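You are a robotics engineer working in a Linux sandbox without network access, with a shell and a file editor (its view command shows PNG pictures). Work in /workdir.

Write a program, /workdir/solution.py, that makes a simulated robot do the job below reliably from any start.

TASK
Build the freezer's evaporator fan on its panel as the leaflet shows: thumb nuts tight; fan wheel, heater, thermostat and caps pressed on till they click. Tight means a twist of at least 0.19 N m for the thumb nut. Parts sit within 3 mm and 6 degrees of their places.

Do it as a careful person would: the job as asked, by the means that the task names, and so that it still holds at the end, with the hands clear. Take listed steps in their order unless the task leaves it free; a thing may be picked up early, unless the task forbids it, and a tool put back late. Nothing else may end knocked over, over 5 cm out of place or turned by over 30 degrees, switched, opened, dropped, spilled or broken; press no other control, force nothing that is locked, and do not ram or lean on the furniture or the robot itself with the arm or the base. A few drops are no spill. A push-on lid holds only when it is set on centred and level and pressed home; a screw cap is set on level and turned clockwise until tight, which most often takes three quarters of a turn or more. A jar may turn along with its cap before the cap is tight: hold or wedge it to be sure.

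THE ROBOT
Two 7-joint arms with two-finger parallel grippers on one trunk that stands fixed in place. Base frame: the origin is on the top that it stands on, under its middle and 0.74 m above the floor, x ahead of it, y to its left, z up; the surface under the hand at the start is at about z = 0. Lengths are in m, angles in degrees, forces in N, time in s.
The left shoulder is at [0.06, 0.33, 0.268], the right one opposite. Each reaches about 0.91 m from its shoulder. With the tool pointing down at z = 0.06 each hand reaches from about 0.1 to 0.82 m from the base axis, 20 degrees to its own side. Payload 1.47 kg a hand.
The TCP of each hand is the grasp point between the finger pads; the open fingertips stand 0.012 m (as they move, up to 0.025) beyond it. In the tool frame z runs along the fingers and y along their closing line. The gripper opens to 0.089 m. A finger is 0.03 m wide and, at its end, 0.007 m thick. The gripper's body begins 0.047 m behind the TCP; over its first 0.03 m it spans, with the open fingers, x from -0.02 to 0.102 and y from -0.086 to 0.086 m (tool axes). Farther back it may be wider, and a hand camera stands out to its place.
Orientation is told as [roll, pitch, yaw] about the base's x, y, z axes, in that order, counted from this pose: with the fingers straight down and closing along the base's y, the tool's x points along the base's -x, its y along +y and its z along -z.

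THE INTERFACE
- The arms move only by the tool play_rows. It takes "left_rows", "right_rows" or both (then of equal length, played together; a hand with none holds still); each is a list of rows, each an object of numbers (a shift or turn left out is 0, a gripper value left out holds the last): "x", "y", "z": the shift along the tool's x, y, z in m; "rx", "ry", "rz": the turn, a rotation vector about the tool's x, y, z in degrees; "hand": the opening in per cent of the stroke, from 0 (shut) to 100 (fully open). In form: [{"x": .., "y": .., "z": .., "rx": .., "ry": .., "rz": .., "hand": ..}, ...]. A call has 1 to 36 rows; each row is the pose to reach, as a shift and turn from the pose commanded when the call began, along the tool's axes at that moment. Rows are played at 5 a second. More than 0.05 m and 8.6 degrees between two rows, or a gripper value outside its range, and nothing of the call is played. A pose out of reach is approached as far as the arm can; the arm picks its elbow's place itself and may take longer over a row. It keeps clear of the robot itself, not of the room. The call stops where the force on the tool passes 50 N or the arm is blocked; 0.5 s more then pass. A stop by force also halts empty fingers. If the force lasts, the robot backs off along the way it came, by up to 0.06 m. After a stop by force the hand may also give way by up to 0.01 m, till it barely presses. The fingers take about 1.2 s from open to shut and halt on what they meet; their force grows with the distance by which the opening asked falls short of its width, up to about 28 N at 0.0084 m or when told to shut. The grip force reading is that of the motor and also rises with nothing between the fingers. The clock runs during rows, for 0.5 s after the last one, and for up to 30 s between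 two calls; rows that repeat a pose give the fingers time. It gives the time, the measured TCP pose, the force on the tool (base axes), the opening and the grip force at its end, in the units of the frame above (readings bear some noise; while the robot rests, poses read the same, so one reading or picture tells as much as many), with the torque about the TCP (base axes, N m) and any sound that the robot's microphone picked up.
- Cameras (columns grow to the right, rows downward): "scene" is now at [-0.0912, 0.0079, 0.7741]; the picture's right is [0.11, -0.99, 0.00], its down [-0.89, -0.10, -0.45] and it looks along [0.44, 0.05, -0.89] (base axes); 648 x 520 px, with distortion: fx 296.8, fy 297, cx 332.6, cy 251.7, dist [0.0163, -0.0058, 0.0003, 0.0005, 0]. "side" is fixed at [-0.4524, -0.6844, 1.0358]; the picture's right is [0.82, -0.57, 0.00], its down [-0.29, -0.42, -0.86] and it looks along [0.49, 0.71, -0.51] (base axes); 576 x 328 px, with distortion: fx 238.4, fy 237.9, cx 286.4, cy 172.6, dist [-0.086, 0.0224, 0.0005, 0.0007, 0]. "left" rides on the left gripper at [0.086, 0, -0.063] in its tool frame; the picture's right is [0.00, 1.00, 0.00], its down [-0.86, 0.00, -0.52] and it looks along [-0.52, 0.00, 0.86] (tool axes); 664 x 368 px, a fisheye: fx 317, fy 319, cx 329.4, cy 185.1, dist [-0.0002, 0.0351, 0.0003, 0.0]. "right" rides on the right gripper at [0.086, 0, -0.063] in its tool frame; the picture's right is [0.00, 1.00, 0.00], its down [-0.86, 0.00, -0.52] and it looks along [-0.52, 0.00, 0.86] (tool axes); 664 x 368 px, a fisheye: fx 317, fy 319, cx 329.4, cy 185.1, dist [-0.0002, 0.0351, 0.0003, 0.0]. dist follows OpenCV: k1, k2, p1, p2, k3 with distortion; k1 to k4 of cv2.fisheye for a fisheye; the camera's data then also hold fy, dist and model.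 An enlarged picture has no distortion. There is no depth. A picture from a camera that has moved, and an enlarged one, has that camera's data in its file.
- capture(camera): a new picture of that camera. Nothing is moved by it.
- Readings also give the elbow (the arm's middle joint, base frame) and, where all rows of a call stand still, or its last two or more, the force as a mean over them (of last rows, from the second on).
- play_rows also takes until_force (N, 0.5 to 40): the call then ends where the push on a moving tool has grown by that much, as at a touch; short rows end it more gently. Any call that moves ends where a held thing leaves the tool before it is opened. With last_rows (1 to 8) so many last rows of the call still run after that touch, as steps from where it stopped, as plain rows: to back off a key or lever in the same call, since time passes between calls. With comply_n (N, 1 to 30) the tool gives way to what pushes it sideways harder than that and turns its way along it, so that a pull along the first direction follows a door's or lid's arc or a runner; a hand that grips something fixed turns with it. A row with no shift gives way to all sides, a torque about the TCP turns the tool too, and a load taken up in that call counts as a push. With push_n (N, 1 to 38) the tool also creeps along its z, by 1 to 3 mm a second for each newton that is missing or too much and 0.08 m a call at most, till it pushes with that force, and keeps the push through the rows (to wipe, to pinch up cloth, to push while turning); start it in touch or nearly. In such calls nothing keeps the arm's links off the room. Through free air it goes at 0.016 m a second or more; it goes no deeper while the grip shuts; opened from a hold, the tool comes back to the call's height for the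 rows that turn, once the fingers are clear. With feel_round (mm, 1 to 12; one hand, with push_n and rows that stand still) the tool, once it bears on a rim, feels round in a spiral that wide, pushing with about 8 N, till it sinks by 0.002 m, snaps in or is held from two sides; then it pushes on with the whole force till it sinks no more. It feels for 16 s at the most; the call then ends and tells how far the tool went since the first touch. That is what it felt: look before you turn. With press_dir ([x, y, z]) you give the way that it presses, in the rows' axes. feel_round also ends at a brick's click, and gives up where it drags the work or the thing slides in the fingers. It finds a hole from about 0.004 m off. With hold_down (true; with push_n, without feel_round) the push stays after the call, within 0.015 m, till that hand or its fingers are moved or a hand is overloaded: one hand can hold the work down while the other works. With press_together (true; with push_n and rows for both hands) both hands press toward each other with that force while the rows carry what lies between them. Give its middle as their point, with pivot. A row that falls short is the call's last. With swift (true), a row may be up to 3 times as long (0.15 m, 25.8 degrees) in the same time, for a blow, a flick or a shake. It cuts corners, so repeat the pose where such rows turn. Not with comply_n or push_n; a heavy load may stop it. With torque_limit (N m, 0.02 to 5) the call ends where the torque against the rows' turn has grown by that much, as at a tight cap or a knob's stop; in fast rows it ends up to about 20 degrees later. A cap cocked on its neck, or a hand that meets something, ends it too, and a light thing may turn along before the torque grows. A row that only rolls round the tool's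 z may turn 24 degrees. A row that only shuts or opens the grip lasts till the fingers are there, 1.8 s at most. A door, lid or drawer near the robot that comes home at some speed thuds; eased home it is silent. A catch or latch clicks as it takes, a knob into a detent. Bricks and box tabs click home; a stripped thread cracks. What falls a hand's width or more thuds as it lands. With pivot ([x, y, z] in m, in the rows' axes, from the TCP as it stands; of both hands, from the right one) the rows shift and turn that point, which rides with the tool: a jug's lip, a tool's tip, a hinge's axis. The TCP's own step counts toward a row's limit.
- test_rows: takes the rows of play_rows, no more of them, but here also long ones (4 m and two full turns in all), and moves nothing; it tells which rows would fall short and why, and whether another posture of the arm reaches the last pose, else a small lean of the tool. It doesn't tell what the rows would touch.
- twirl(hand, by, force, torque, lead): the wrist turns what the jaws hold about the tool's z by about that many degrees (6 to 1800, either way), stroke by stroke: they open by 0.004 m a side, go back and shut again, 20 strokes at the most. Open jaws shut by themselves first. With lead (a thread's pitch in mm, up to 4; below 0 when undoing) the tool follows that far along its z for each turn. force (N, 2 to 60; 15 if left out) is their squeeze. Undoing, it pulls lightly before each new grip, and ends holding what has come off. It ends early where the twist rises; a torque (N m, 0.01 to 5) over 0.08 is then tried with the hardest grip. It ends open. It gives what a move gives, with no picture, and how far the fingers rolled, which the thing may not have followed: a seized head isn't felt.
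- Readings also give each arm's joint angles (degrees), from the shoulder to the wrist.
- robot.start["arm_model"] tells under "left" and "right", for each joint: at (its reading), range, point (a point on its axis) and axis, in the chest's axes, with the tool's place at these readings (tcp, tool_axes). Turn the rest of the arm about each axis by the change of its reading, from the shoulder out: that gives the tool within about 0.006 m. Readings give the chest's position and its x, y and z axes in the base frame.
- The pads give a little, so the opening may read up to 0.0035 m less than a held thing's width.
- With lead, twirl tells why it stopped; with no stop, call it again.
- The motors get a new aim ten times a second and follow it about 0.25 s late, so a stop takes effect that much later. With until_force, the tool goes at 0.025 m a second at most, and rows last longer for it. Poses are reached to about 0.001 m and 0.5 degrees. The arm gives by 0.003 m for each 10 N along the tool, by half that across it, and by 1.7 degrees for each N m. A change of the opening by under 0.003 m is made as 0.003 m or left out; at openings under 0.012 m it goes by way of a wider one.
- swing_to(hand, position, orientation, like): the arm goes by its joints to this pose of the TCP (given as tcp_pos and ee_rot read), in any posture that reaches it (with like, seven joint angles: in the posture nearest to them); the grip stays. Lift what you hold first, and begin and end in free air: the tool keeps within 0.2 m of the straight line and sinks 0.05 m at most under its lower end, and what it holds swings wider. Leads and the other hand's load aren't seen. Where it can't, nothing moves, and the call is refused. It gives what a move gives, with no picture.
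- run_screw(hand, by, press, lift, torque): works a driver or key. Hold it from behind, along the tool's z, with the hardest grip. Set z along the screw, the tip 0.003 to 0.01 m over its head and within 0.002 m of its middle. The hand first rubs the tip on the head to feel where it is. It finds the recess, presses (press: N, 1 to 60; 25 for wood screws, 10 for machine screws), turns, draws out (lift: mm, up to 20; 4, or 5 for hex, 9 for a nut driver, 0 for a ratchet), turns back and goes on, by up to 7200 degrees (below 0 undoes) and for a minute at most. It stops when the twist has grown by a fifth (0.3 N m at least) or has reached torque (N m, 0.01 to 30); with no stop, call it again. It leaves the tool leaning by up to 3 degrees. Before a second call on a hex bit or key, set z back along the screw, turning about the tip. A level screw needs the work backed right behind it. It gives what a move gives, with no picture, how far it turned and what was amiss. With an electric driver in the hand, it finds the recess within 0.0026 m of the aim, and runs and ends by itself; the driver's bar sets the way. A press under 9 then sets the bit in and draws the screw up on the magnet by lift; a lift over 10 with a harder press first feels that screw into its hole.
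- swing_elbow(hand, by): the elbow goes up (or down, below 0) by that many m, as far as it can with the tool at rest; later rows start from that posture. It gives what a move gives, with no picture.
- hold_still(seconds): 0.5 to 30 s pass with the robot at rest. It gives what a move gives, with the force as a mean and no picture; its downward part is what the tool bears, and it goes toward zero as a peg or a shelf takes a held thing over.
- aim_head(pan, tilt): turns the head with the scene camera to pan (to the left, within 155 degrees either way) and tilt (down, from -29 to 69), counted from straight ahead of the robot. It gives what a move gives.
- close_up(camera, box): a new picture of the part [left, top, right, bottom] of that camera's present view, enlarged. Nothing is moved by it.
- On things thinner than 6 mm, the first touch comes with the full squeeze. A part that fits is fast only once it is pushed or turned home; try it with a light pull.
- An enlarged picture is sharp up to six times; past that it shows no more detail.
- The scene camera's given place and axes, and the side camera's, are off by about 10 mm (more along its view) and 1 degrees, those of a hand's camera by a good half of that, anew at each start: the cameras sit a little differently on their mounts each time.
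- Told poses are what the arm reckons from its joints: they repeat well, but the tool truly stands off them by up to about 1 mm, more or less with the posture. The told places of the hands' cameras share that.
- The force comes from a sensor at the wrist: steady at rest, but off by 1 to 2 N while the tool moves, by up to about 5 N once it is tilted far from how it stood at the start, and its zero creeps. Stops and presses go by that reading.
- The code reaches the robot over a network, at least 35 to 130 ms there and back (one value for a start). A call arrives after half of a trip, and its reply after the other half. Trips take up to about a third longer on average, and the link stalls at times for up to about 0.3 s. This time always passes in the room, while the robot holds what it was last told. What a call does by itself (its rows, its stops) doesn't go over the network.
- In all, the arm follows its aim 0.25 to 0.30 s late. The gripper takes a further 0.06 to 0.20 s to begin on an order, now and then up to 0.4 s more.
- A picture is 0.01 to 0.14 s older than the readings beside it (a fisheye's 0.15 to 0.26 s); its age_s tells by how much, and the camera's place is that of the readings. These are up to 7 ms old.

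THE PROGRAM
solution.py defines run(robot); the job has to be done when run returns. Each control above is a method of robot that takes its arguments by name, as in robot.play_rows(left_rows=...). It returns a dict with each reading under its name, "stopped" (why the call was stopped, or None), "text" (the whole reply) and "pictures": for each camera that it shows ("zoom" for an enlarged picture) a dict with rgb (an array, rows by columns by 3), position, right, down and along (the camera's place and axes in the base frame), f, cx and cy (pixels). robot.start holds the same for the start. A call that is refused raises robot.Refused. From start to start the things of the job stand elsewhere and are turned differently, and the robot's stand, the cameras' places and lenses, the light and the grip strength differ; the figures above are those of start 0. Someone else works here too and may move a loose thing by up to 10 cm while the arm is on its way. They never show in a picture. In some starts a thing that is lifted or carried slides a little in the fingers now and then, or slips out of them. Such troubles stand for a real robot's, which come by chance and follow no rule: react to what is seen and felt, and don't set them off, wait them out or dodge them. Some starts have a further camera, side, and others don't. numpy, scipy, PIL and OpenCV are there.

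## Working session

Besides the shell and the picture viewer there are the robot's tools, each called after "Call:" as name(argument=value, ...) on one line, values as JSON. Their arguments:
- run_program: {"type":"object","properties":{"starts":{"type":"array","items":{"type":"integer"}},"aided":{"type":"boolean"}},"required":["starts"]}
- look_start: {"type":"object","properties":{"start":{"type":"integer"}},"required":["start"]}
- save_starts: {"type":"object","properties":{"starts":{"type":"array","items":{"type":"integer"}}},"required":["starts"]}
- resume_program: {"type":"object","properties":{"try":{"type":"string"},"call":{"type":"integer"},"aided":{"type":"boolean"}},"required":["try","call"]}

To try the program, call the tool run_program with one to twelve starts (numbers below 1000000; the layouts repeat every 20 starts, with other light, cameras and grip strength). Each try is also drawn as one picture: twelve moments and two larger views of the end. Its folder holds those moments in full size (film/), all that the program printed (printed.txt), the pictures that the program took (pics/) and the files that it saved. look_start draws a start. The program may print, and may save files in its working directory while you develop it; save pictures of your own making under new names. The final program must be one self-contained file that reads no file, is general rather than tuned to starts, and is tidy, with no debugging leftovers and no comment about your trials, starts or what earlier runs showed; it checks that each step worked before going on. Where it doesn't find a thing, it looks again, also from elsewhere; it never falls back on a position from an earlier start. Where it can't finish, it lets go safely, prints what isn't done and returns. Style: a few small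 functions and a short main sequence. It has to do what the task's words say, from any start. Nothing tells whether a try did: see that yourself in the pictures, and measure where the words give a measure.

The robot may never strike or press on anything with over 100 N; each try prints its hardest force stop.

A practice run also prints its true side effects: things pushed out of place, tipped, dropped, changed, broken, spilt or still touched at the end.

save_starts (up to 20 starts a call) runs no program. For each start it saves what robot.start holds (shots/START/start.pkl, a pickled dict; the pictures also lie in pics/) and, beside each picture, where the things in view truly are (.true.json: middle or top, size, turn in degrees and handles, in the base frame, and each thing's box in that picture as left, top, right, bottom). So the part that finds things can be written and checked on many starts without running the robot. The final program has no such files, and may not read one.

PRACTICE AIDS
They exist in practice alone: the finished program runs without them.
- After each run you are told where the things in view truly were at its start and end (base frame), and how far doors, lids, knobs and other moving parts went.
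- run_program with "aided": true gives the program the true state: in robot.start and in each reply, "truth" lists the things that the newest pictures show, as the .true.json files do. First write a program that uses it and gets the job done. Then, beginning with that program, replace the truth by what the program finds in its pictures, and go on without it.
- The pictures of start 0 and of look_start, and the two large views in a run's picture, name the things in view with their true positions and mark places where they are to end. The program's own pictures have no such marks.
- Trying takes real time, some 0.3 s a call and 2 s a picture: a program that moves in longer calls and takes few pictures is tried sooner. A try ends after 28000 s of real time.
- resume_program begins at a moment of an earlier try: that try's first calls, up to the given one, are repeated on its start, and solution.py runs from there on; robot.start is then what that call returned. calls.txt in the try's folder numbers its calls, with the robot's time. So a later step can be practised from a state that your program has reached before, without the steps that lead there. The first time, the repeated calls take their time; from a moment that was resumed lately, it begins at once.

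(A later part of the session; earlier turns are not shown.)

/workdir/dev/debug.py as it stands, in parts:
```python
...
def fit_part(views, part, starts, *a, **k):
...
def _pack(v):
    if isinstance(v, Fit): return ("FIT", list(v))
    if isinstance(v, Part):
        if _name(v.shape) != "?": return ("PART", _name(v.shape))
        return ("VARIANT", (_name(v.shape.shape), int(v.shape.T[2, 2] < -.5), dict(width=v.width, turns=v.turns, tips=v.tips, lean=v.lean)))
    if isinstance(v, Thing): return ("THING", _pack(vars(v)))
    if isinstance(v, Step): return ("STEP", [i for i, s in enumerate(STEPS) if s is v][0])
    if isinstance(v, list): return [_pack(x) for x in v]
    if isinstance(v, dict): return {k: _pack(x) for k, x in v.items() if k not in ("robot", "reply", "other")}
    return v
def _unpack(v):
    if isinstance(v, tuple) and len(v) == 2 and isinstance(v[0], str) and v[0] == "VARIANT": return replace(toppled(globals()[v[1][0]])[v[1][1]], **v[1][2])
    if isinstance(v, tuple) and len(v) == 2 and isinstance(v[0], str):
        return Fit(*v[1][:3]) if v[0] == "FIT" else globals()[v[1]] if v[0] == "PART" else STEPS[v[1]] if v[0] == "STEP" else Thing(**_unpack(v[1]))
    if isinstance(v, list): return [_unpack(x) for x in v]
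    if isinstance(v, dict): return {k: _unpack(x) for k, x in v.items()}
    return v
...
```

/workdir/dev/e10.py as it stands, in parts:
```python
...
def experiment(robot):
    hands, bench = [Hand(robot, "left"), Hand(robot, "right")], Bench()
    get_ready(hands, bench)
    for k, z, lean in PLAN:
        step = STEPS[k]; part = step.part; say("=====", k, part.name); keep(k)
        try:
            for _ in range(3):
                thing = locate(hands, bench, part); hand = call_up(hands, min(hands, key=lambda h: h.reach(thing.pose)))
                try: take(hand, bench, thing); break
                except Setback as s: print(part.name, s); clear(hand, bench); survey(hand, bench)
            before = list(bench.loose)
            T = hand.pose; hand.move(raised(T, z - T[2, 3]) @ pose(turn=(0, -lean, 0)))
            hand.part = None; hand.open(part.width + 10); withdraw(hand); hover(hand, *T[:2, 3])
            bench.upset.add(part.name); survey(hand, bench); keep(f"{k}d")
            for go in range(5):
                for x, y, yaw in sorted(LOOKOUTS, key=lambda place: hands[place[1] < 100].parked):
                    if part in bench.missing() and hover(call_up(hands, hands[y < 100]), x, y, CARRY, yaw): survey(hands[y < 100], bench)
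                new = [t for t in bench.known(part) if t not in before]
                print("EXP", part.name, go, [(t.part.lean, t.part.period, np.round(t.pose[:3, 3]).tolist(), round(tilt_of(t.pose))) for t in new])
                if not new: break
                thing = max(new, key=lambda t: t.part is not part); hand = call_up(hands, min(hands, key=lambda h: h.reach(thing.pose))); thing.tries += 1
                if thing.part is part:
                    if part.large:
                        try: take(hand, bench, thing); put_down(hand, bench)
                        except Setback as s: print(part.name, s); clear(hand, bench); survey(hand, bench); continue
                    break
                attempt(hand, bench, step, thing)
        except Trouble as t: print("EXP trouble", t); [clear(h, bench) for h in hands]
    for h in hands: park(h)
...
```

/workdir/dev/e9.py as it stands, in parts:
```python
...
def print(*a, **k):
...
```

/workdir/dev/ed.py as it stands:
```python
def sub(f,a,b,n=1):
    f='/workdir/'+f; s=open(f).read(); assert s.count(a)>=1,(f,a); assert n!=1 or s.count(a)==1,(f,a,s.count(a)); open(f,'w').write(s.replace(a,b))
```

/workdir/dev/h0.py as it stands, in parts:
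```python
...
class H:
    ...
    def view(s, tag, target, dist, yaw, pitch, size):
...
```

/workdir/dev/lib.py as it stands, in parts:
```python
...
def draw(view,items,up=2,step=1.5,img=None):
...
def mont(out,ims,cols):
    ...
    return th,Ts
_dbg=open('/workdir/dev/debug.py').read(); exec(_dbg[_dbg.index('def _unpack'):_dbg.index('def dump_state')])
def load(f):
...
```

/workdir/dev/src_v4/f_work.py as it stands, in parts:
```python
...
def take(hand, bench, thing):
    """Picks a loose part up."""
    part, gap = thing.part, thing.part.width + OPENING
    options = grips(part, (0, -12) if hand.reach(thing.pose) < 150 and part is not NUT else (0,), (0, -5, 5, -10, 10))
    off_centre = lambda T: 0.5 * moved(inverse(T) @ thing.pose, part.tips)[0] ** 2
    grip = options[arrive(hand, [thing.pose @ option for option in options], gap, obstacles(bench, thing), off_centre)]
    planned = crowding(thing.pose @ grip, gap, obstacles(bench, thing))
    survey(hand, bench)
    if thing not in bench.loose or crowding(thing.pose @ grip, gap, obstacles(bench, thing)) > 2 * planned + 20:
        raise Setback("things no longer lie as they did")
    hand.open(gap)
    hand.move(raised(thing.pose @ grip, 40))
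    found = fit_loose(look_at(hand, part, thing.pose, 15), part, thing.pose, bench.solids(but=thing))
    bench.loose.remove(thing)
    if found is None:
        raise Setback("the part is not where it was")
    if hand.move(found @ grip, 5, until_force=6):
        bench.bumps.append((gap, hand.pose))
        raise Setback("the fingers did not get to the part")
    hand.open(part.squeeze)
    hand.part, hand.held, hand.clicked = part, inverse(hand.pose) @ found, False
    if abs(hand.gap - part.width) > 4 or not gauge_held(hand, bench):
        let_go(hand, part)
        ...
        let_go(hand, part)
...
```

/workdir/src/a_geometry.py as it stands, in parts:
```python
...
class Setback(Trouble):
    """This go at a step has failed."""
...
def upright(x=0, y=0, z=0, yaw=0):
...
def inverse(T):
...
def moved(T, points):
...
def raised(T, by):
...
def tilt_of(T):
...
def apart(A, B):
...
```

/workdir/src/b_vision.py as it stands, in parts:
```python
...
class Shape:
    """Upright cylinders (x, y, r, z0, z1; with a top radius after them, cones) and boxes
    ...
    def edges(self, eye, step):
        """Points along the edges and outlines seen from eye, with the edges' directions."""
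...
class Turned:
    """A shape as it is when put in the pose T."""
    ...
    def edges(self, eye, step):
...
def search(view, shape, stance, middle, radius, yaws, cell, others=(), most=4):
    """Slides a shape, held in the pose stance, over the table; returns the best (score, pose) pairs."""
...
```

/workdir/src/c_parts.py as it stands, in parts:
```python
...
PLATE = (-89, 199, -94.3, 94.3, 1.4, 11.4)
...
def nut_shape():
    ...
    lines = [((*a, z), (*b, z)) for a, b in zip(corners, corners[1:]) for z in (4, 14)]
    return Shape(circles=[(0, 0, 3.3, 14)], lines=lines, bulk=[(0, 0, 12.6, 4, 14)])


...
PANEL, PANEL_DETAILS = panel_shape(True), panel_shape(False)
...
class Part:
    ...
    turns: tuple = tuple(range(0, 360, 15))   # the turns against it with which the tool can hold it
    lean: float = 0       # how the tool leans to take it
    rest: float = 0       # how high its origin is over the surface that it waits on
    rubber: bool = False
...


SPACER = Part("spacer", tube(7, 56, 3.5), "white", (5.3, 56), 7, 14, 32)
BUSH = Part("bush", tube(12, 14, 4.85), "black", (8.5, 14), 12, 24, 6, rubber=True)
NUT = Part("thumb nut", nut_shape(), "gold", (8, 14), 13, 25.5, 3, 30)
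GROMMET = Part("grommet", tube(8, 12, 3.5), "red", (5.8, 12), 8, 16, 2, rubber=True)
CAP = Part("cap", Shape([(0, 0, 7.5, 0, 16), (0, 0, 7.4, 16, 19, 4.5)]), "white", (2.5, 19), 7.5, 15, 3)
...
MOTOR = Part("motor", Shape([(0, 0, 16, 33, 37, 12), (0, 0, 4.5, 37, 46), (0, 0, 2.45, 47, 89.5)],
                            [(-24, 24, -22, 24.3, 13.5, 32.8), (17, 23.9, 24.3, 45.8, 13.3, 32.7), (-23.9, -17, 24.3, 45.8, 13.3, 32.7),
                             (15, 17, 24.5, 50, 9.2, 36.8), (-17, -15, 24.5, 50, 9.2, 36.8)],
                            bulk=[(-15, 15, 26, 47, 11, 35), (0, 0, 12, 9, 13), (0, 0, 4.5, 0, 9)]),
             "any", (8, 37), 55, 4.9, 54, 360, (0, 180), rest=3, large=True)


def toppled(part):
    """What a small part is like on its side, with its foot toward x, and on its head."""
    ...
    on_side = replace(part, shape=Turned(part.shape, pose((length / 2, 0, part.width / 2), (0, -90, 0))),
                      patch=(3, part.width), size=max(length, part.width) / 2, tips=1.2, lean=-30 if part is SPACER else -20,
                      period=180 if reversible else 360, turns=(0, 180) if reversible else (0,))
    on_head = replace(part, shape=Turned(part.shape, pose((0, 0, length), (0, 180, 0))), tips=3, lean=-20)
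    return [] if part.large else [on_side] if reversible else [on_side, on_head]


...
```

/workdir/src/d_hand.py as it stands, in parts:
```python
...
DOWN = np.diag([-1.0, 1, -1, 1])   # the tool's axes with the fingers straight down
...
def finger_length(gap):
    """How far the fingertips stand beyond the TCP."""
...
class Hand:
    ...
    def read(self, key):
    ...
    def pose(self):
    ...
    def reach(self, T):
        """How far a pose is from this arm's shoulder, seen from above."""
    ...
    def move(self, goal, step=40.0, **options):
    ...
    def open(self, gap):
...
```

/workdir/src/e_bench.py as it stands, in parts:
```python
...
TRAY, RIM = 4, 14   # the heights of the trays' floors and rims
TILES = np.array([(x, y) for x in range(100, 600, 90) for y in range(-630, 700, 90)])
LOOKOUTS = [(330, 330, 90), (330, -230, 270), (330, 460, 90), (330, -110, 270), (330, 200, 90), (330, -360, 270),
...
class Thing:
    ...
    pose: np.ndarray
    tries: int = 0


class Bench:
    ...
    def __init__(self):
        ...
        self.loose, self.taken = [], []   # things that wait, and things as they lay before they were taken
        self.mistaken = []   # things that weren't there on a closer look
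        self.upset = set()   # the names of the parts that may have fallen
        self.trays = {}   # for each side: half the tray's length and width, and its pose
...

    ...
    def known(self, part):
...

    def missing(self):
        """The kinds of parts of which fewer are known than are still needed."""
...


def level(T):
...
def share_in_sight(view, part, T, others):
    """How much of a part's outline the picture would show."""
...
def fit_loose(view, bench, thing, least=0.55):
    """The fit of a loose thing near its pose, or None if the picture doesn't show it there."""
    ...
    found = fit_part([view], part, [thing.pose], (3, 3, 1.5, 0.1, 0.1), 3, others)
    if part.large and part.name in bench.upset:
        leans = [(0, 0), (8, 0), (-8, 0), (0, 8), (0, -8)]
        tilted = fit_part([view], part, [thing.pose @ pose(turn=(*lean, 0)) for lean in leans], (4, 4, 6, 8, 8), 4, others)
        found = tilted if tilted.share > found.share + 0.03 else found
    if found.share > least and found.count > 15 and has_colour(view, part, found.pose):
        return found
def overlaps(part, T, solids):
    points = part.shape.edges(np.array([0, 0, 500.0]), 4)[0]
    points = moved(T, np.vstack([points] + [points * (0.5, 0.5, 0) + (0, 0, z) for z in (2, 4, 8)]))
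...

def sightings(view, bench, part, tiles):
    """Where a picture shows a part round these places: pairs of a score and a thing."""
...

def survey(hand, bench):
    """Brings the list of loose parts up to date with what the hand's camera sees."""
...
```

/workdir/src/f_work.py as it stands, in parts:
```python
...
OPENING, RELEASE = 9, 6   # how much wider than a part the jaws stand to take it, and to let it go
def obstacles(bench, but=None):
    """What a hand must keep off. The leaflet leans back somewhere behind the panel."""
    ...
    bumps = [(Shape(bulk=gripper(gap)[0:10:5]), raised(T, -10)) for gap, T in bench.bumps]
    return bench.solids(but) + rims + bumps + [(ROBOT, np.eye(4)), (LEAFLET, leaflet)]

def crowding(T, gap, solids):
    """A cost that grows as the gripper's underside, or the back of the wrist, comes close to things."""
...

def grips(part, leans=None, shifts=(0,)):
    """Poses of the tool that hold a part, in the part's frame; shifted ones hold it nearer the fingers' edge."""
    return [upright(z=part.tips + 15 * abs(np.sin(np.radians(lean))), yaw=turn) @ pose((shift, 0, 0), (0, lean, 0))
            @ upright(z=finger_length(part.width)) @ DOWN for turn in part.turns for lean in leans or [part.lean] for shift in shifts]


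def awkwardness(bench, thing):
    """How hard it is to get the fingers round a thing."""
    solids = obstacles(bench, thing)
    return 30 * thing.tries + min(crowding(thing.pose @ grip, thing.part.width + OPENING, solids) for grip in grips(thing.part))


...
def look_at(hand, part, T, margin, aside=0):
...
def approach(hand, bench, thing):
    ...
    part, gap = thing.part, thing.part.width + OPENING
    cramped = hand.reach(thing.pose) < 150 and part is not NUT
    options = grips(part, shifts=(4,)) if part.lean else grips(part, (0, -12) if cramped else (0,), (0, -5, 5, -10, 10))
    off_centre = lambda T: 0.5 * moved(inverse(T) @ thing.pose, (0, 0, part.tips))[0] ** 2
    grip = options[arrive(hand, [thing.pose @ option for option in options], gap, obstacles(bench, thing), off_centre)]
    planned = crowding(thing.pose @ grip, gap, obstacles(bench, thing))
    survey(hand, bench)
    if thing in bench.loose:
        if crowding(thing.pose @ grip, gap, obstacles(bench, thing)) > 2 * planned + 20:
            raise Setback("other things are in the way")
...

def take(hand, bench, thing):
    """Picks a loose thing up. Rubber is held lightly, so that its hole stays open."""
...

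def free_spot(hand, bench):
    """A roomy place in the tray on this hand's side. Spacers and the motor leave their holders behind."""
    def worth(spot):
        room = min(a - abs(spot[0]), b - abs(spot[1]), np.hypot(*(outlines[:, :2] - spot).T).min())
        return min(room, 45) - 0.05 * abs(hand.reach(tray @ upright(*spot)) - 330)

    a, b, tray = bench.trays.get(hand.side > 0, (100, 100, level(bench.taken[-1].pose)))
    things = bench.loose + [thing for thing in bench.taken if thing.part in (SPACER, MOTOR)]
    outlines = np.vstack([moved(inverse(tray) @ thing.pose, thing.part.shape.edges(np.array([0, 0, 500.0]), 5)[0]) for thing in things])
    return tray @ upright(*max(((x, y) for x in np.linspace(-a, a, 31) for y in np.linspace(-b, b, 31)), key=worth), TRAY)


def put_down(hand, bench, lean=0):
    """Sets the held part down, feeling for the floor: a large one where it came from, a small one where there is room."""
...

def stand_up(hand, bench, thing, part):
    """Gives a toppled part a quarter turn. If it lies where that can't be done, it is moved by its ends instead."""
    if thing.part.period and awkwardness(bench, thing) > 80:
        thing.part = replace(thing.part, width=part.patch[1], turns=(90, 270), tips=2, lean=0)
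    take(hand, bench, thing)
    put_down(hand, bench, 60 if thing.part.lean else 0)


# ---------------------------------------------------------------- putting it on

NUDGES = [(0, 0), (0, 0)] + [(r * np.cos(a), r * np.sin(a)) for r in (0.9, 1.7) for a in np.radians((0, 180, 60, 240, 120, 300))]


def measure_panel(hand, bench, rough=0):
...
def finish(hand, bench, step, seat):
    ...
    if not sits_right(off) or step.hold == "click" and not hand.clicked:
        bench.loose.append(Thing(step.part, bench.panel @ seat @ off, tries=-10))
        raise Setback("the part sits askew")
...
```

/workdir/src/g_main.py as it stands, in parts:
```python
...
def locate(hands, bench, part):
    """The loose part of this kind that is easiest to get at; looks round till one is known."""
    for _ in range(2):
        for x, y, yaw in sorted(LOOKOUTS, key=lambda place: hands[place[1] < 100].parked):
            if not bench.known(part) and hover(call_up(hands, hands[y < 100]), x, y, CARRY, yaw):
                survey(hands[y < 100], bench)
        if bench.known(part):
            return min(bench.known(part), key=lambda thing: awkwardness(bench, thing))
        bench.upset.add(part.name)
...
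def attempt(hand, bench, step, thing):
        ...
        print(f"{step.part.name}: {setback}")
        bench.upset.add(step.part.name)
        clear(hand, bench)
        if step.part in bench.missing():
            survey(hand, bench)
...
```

View /workdir/viz/a.png

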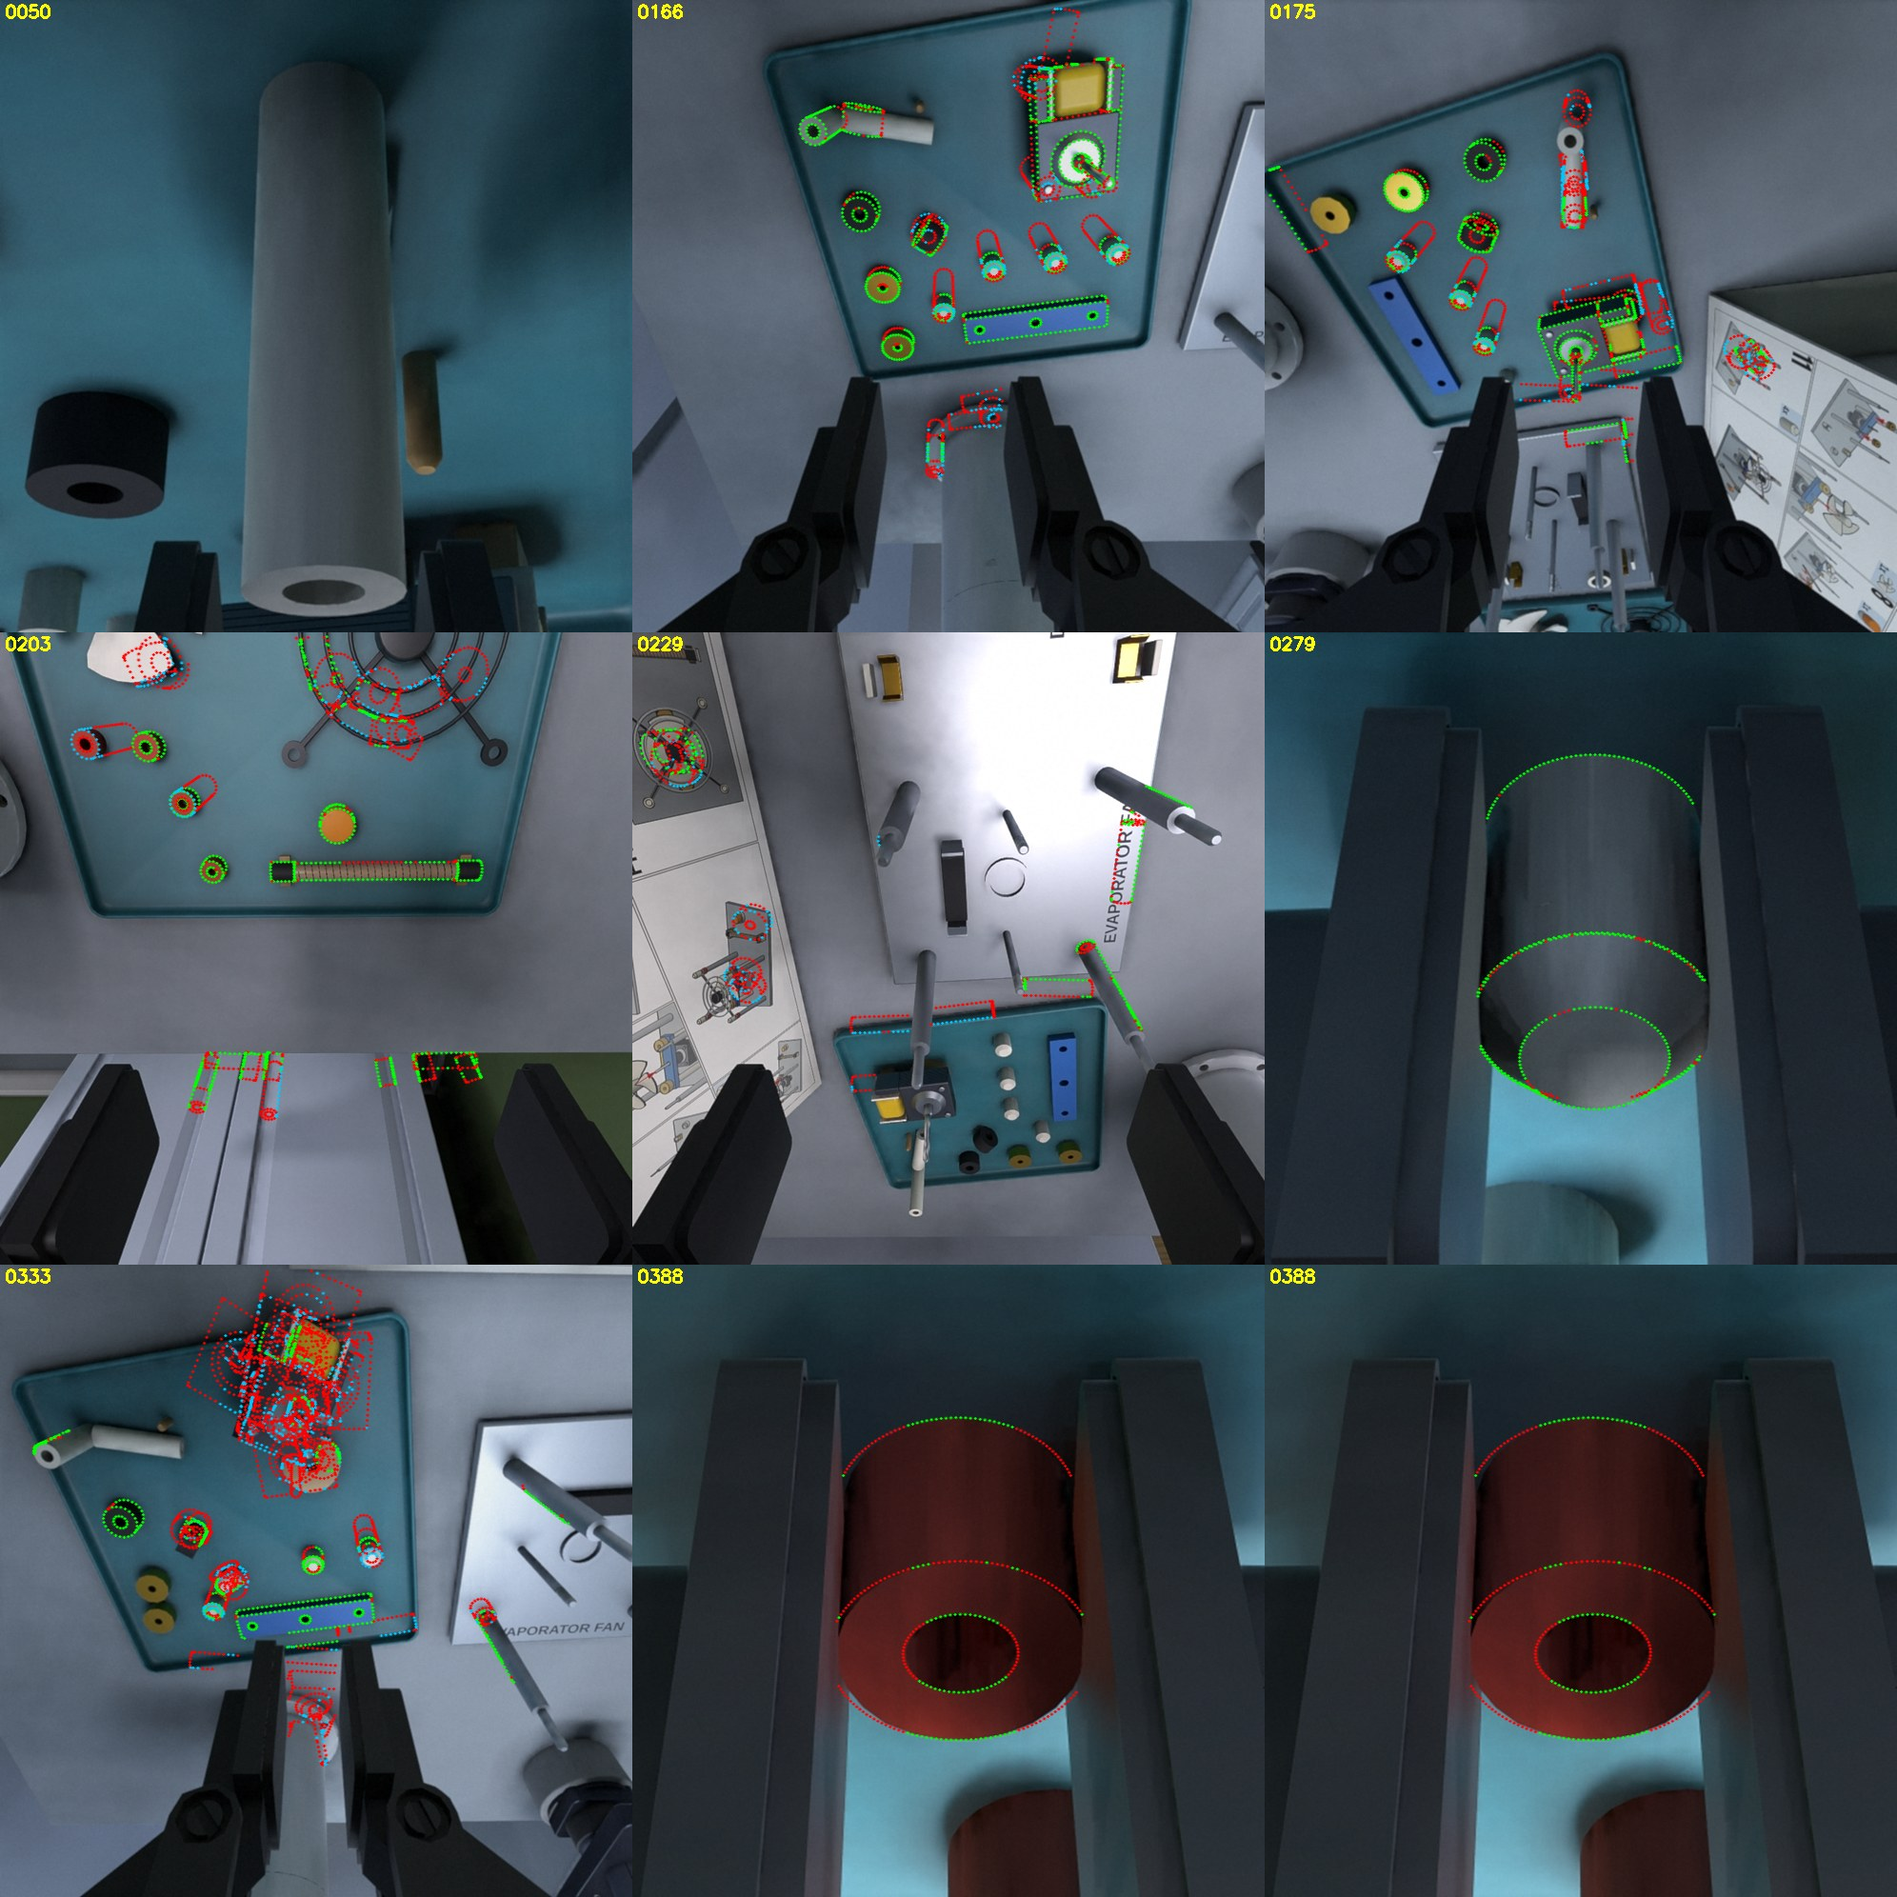

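```bash
cd /workdir; cp -r src dev/src_v5; cat > /tmp/e4.py <<'EOF'
exec(open('dev/ed.py').read())
A,B,C,D,E,F,G=[f'src/{n}.py' for n in 'a_geometry b_vision c_parts d_hand e_bench f_work g_main'.split()]
sub(C,"return Shape(circles=[(0, 0, 3.3, 14)], lines=lines,","return Shape([(0, 0, 6.9, 0, 3.9)], circles=[(0, 0, 3.3, 0), (0, 0, 3.3, 14)], lines=lines,")
sub(C,"""    lean: float = 0       # how the tool leans to take it
""","""    shifts: tuple = (0, -5, 5, -10, 10)   # how far off the fingers' middle it may be held, the best first
    lean: float = 0       # how the tool leans to take it
""")
sub(C,"""def toppled(part):""","""HOLDERS = {SPACER: Shape([(0, 0, 2.5, 0, 27)]), MOTOR: Shape([(0, 0, 19, -3, 9)], [(-15, 15, 31, 45, -3, 11)])}


def toppled(part):""")
sub(C,"""rest=3, large=True)


HOLDERS""","""rest=3, large=True)
HOLDERS""")
sub(C,"""                      patch=(3, part.width), size=max(length, part.width) / 2, tips=1.2, lean=-30 if part is SPACER else -20,
                      period=180 if reversible else 360, turns=(0, 180) if reversible else (0,))
    on_head = replace(part, shape=Turned(part.shape, pose((0, 0, length), (0, 180, 0))), tips=3, lean=-20)
""","""                      patch=(3, part.width), size=max(length, part.width) / 2, tips=1.2, shifts=(4,), lean=-20,
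                      period=180 if reversible else 360, turns=(0, 180) if reversible else (0,))
    if part is SPACER:
        on_side.shifts, on_side.lean = (0, -7, -14), -30
    on_head = replace(part, shape=Turned(part.shape, pose((0, 0, length), (0, 180, 0))), tips=2, shifts=(4,), lean=-30)
""")

sub(E,"    tries: int = 0\n","    urgent: bool = False   # it sits askew on its seat\n")
sub(E,"        self.mistaken = []   # things that weren't there on a closer look\n","        self.failed = []   # things as they were thought to lie when a go with them failed\n")
sub(E,"""    def missing(self):""","""    def holders(self):
        return [(HOLDERS[thing.part], thing.pose) for thing in self.taken if thing.part in HOLDERS]

    def failures(self, thing):
        return sum(other.part.name == thing.part.name and apart(other.pose, thing.pose) < thing.part.size for other in self.failed)

    def in_tray(self, T):
        return any((np.abs(inverse(tray) @ T)[:2, 3] < (a, b)).all() for a, b, tray in self.trays.values())

    def may_lean(self, part):
        \"\"\"Whether such a part may have come to rest on something else.\"\"\"
        return part.size > 20 and part.name in self.upset

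    def missing(self):""")
sub(E,"""    if part.large and part.name in bench.upset:
        leans = [(0, 0), (8, 0), (-8, 0), (0, 8), (0, -8)]
        tilted = fit_part([view], part, [thing.pose @ pose(turn=(*lean, 0)) for lean in leans], (4, 4, 6, 8, 8), 4, others)
        found = tilted if tilted.share > found.share + 0.03 else found
""","""    for reach in (3, 5, 2) if bench.may_lean(part) else ():
        freer = fit_part([view], part, [found.pose], (6, 6, 8, 8, 8), reach, others)
        found = freer if freer.share > found.share + 0.02 else found
""")
s=open(E).read()
i,j=s.index("def sightings("),s.index("def survey(")
s=s[:i]+'''def guesses(view, bench, part, tiles):
    """Rough poses in which a picture may show a part round these places."""
    def best(stances, middles, radius):
        found = [guess for T in stances for middle in middles for guess in search(view, part.shape, T, middle, radius, yaws, cell)]
        return [T for score, T in sorted(found, key=lambda guess: -guess[0])[:12] if score > 0.3]

    cell, standing = 3 if part.large else 1.5, upright(z=TRAY + part.rest)
    yaws = np.arange(0, part.period or 1, 110 * cell / part.size)
    poses = best([standing], tiles, 46)
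    if poses and part is MOTOR and bench.may_lean(part):
        leans = [(tilt * np.cos(a), tilt * np.sin(a), 0) for tilt in (12, 24, 36) for a in np.radians(np.arange(0, 360, 720 / tilt))]
        poses += best([standing @ pose(turn=lean) for lean in leans], [poses[0][:2, 3]], 40)
    return poses


def sightings(view, bench, part, tiles):
    """Where a picture shows a part round these places: pairs of a score and a thing."""
    for start in guesses(view, bench, part, tiles):
        if part.name in bench.upset and overlaps(part, start, [(PANEL, bench.panel)]):
            sight = start[:3, 3] - view.camera[:3, 3]
            start = pose(sight * (PLATE[5] - TRAY) / sight[2]) @ start
        thing = Thing(part, start)
        doubt = 0.04 * bench.failures(thing) + bool(part.lean) * (0.03 if bench.in_tray(start) else 0.18)
        found = not overlaps(part, start, bench.solids()) and fit_loose(view, bench, thing, 0.62 + doubt)
        if found and share_in_sight(view, part, found.pose, bench.solids()) > 0.6:
            yield found.share - doubt, Thing(part, found.pose)


'''+s[j:]
open(E,'w').write(s)

sub(F,"return bench.solids(but) + rims + bumps","return bench.solids(but) + bench.holders() + rims + bumps")
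sub(F,"""def grips(part, leans=None, shifts=(0,)):
    \"\"\"Poses of the tool that hold a part, in the part's frame; shifted ones hold it nearer the fingers' edge.\"\"\"
    return [upright(z=part.tips + 15 * abs(np.sin(np.radians(lean))), yaw=turn) @ pose((shift, 0, 0), (0, lean, 0))
            @ upright(z=finger_length(part.width)) @ DOWN for turn in part.turns for lean in leans or [part.lean] for shift in shifts]


def awkwardness(bench, thing):
    \"\"\"How hard it is to get the fingers round a thing.\"\"\"
    solids = obstacles(bench, thing)
    return 30 * thing.tries + min(crowding(thing.pose @ grip, thing.part.width + OPENING, solids) for grip in grips(thing.part))
""","""def grips(part, leans=None):
    \"\"\"Poses of the tool that hold a part, in the part's frame.\"\"\"
    return [upright(z=part.tips + 15 * abs(np.sin(np.radians(lean))), yaw=turn) @ pose((shift, 0, 0), (0, lean, 0))
            @ upright(z=finger_length(part.width)) @ DOWN
            for turn in part.turns for lean in leans or [part.lean] for shift in part.shifts]


def awkwardness(bench, thing, way):
    \"\"\"How hard it is to get the fingers round a thing, taken as the part way.\"\"\"
    solids = obstacles(bench, thing)
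    return min(crowding(thing.pose @ grip, way.width + OPENING, solids) for grip in grips(way))
""")
sub(F,"""    cramped = hand.reach(thing.pose) < 150 and part is not NUT
    options = grips(part, shifts=(4,)) if part.lean else grips(part, (0, -12) if cramped else (0,), (0, -5, 5, -10, 10))
    off_centre = lambda T: 0.5 * moved(inverse(T) @ thing.pose, (0, 0, part.tips))[0] ** 2
""","""    options = grips(part, (0, -12) if hand.reach(thing.pose) < 150 and part is not NUT and not part.lean else None)
    off_centre = lambda T: 50 * (moved(inverse(T) @ thing.pose, (0, 0, part.tips))[0] / part.shifts[-1]) ** 2
""")
s=open(F).read()
i,j=s.index("    if thing in bench.loose:\n        if crowding"),s.index("def take(")
s=s[:i]+'''    if thing not in bench.loose or crowding(thing.pose @ grip, gap, obstacles(bench, thing)) > 2 * planned + 20:
        raise Setback("things no longer lie as they did")
    hand.open(gap)
    hand.move(raised(thing.pose @ grip, 40), **({"until_force": 8} if planned > 100 else {}))
    found = fit_loose(look_at(hand, part, thing.pose, 15), bench, thing)
    bench.loose.remove(thing)
    if not found:
        raise Setback("the part is not where it was")
    thing.pose = found.pose
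    return grip


'''+s[j:]
i,j=s.index("def free_spot("),s.index("def put_down(")
s=s[:i]+'''def free_spot(hand, bench):
    """A roomy place in the tray on this hand's side."""
    def worth(spot):
        room = min(a - abs(spot[0]), b - abs(spot[1]), np.hypot(*(outlines[:, :2] - spot).T).min())
        return min(room, 45) - 0.05 * abs(hand.reach(tray @ upright(*spot)) - 330)

    a, b, tray = bench.trays.get(hand.side > 0, (100, 100, level(bench.taken[-1].pose)))
    outlines = np.vstack([moved(inverse(tray) @ T, shape.edges(ABOVE, 5)[0]) for shape, T in bench.solids() + bench.holders()])
    return tray @ upright(*max(((x, y) for x in np.linspace(-a, a, 31) for y in np.linspace(-b, b, 31)), key=worth), TRAY)


'''+s[j:]
i,j=s.index("def stand_up("),s.index("# ---------------------------------------------------------------- putting it on")
s=s[:i]+'''def stand_up(hand, bench, thing, part):
    """Gives a toppled part a quarter turn. If it lies where that can't be done, it is only moved to where it can."""
    lying = thing.part
    if lying.lean and awkwardness(bench, thing, lying) + 40 * bench.failures(thing) > 70:
        across = replace(lying, lean=0, tips=2, turns=part.turns, shifts=np.array(part.shifts) * max(1, lying.size / 10))
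        by_ends = replace(lying, lean=0, tips=2, turns=(90, 270), shifts=part.shifts, width=part.patch[1])
        ways = [across] if len(lying.turns) > 2 else [replace(across, turns=(0, 180)), by_ends]
        thing.part = min(ways, key=lambda way: awkwardness(bench, thing, way))
    take(hand, bench, thing)
    put_down(hand, bench, 60 if thing.part.lean else 0)


'''+s[j:]
open(F,'w').write(s)
sub(F,"@ off, tries=-10))","@ off, urgent=True))")
sub(E,"points = part.shape.edges(np.array([0, 0, 500.0]), 4)[0]","points = part.shape.edges(ABOVE, 4)[0]")
sub(E,"TILES = np","ABOVE = np.array([0, 0, 500.0])\nTILES = np")
sub(G,"""    \"\"\"The loose part of this kind that is easiest to get at; looks round till one is known.\"\"\"
""","""    \"\"\"The loose part of this kind that is easiest to get at; looks round till one is known.\"\"\"
    def rank(thing):
        return not thing.urgent, 30 * bench.failures(thing) + awkwardness(bench, thing, replace(thing.part, shifts=(0,)))

""")
sub(G,"key=lambda thing: awkwardness(bench, thing))","key=rank)")
sub(G,"        thing.tries += 1\n","")
sub(G,"""        bench.upset.add(step.part.name)
""","""        bench.upset.add(step.part.name)
        bench.failed += [replace(thing)] if thing else []
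""")
sub('dev/debug.py',"dict(width=v.width, turns","dict(width=v.width, shifts=v.shifts, turns")
sub('dev/debug.py',"else Thing(**_unpack(v[1]))","else Thing(**{k: x for k, x in _unpack(v[1]).items() if k != 'tries'})")
sub('dev/e10.py',"; thing.tries += 1","")
EOF
python3 /tmp/e4.py; cat > /tmp/t1.py <<'EOF'
exec(open('dev/lib.py').read())
import time,sys,glob
class H:
    def __init__(s,v): s.v=v; s.pose=v.tool
    def look(s): return s.v
_s=sightings
def sightings(view,bench,part,tiles):
    r=list(_s(view,bench,part,tiles))
    if r: print('    ',part.name,part.lean,part.period,*[f"{s:.2f}@{np.round(t.pose[:3,3])}/{tilt_of(t.pose):.0f}" for s,t in r[:5]])
    return r
def test(f,part,out=None):
    v=load('runs/'+f+'.pkl'); b=v.bench; b.upset={part.name}; n=set(map(id,b.loose)); t=time.time()
    b.missing=lambda m=b.missing:[p for p in m() if p is part]
    survey(H(v),b); new=[t for t in b.loose if id(t) not in n]
    print(f,part.name,f'{time.time()-t:.1f}s',[(t.part.lean,np.round(t.pose[:3,3]),round(tilt_of(t.pose))) for t in new])
    return draw(v,[(t.part.shape,t.pose) for t in new],1)
if __name__=='__main__':
  ims=[test('029_start27/v0138',MOTOR),test('031_start3/v0333',MOTOR),test('031_start3/v0335',MOTOR),test('031_start3/v0166',BUSH),test('031_start0/v0042',SPACER),test('031_start0/v0174',NUT),test('031_start0/v0154',NUT)]
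  for f in sorted(glob.glob('runs/031_start3/v028[4-9].pkl'))[:1]: ims.append(test(f[5:-4],CAP))
  for f in sorted(glob.glob('runs/031_start3/v039[4-9].pkl'))[:1]: ims.append(test(f[5:-4],GROMMET))
  mont('viz/a.png',ims,3)
EOF
python3 /tmp/t1.py
```

```text
     motor 0 360 0.74@[356. 305.  12.]/6 0.82@[353. 304.  15.]/11 0.69@[355. 313.   6.]/12 0.81@[353. 304.  15.]/11 0.65@[352. 313.   9.]/16
029_start27/v0138 motor 16.7s [(0, array([353., 304.,  15.]), 11)]
     motor 0 360 0.66@[389. 320.  14.]/21 0.73@[387. 320.  18.]/24 0.62@[389. 320.  14.]/21 0.73@[387. 321.  18.]/25 0.73@[387. 320.  18.]/24
031_start3/v0333 motor 16.8s [(0, array([387., 320.,  18.]), 24)]
     motor 0 360 0.81@[387. 320.  17.]/23 0.81@[387. 320.  17.]/23 0.69@[388. 322.  19.]/27 0.71@[386. 317.  18.]/19 0.72@[386. 317.  18.]/20
031_start3/v0335 motor 15.4s [(0, array([387., 320.,  17.]), 23)]
031_start3/v0166 bush 1.6s []
     spacer -30 180 0.85@[415. 405.   6.]/16 0.85@[415. 405.   6.]/16 0.84@[415. 404.   6.]/16 0.85@[415. 405.   6.]/16 0.66@[212. 274.   4.]/0
031_start0/v0042 spacer 2.9s [(-30, array([415., 405.,   6.]), 16)]
     thumb nut 0 30 0.77@[294. 446.   4.]/0
     thumb nut -30 30 0.71@[293. 446.   4.]/0
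031_start0/v0174 thumb nut 3.1s [(0, array([294., 446.,   4.]), 0)]
     thumb nut 0 30 0.83@[311. 462.   3.]/0 0.79@[237. 451.   4.]/0 0.79@[237. 451.   4.]/0
     thumb nut -30 30 0.84@[311. 462.   3.]/0
031_start0/v0154 thumb nut 3.2s [(-30, array([311., 462.,   3.]), 0), (0, array([237., 451.,   4.]), 0)]
```

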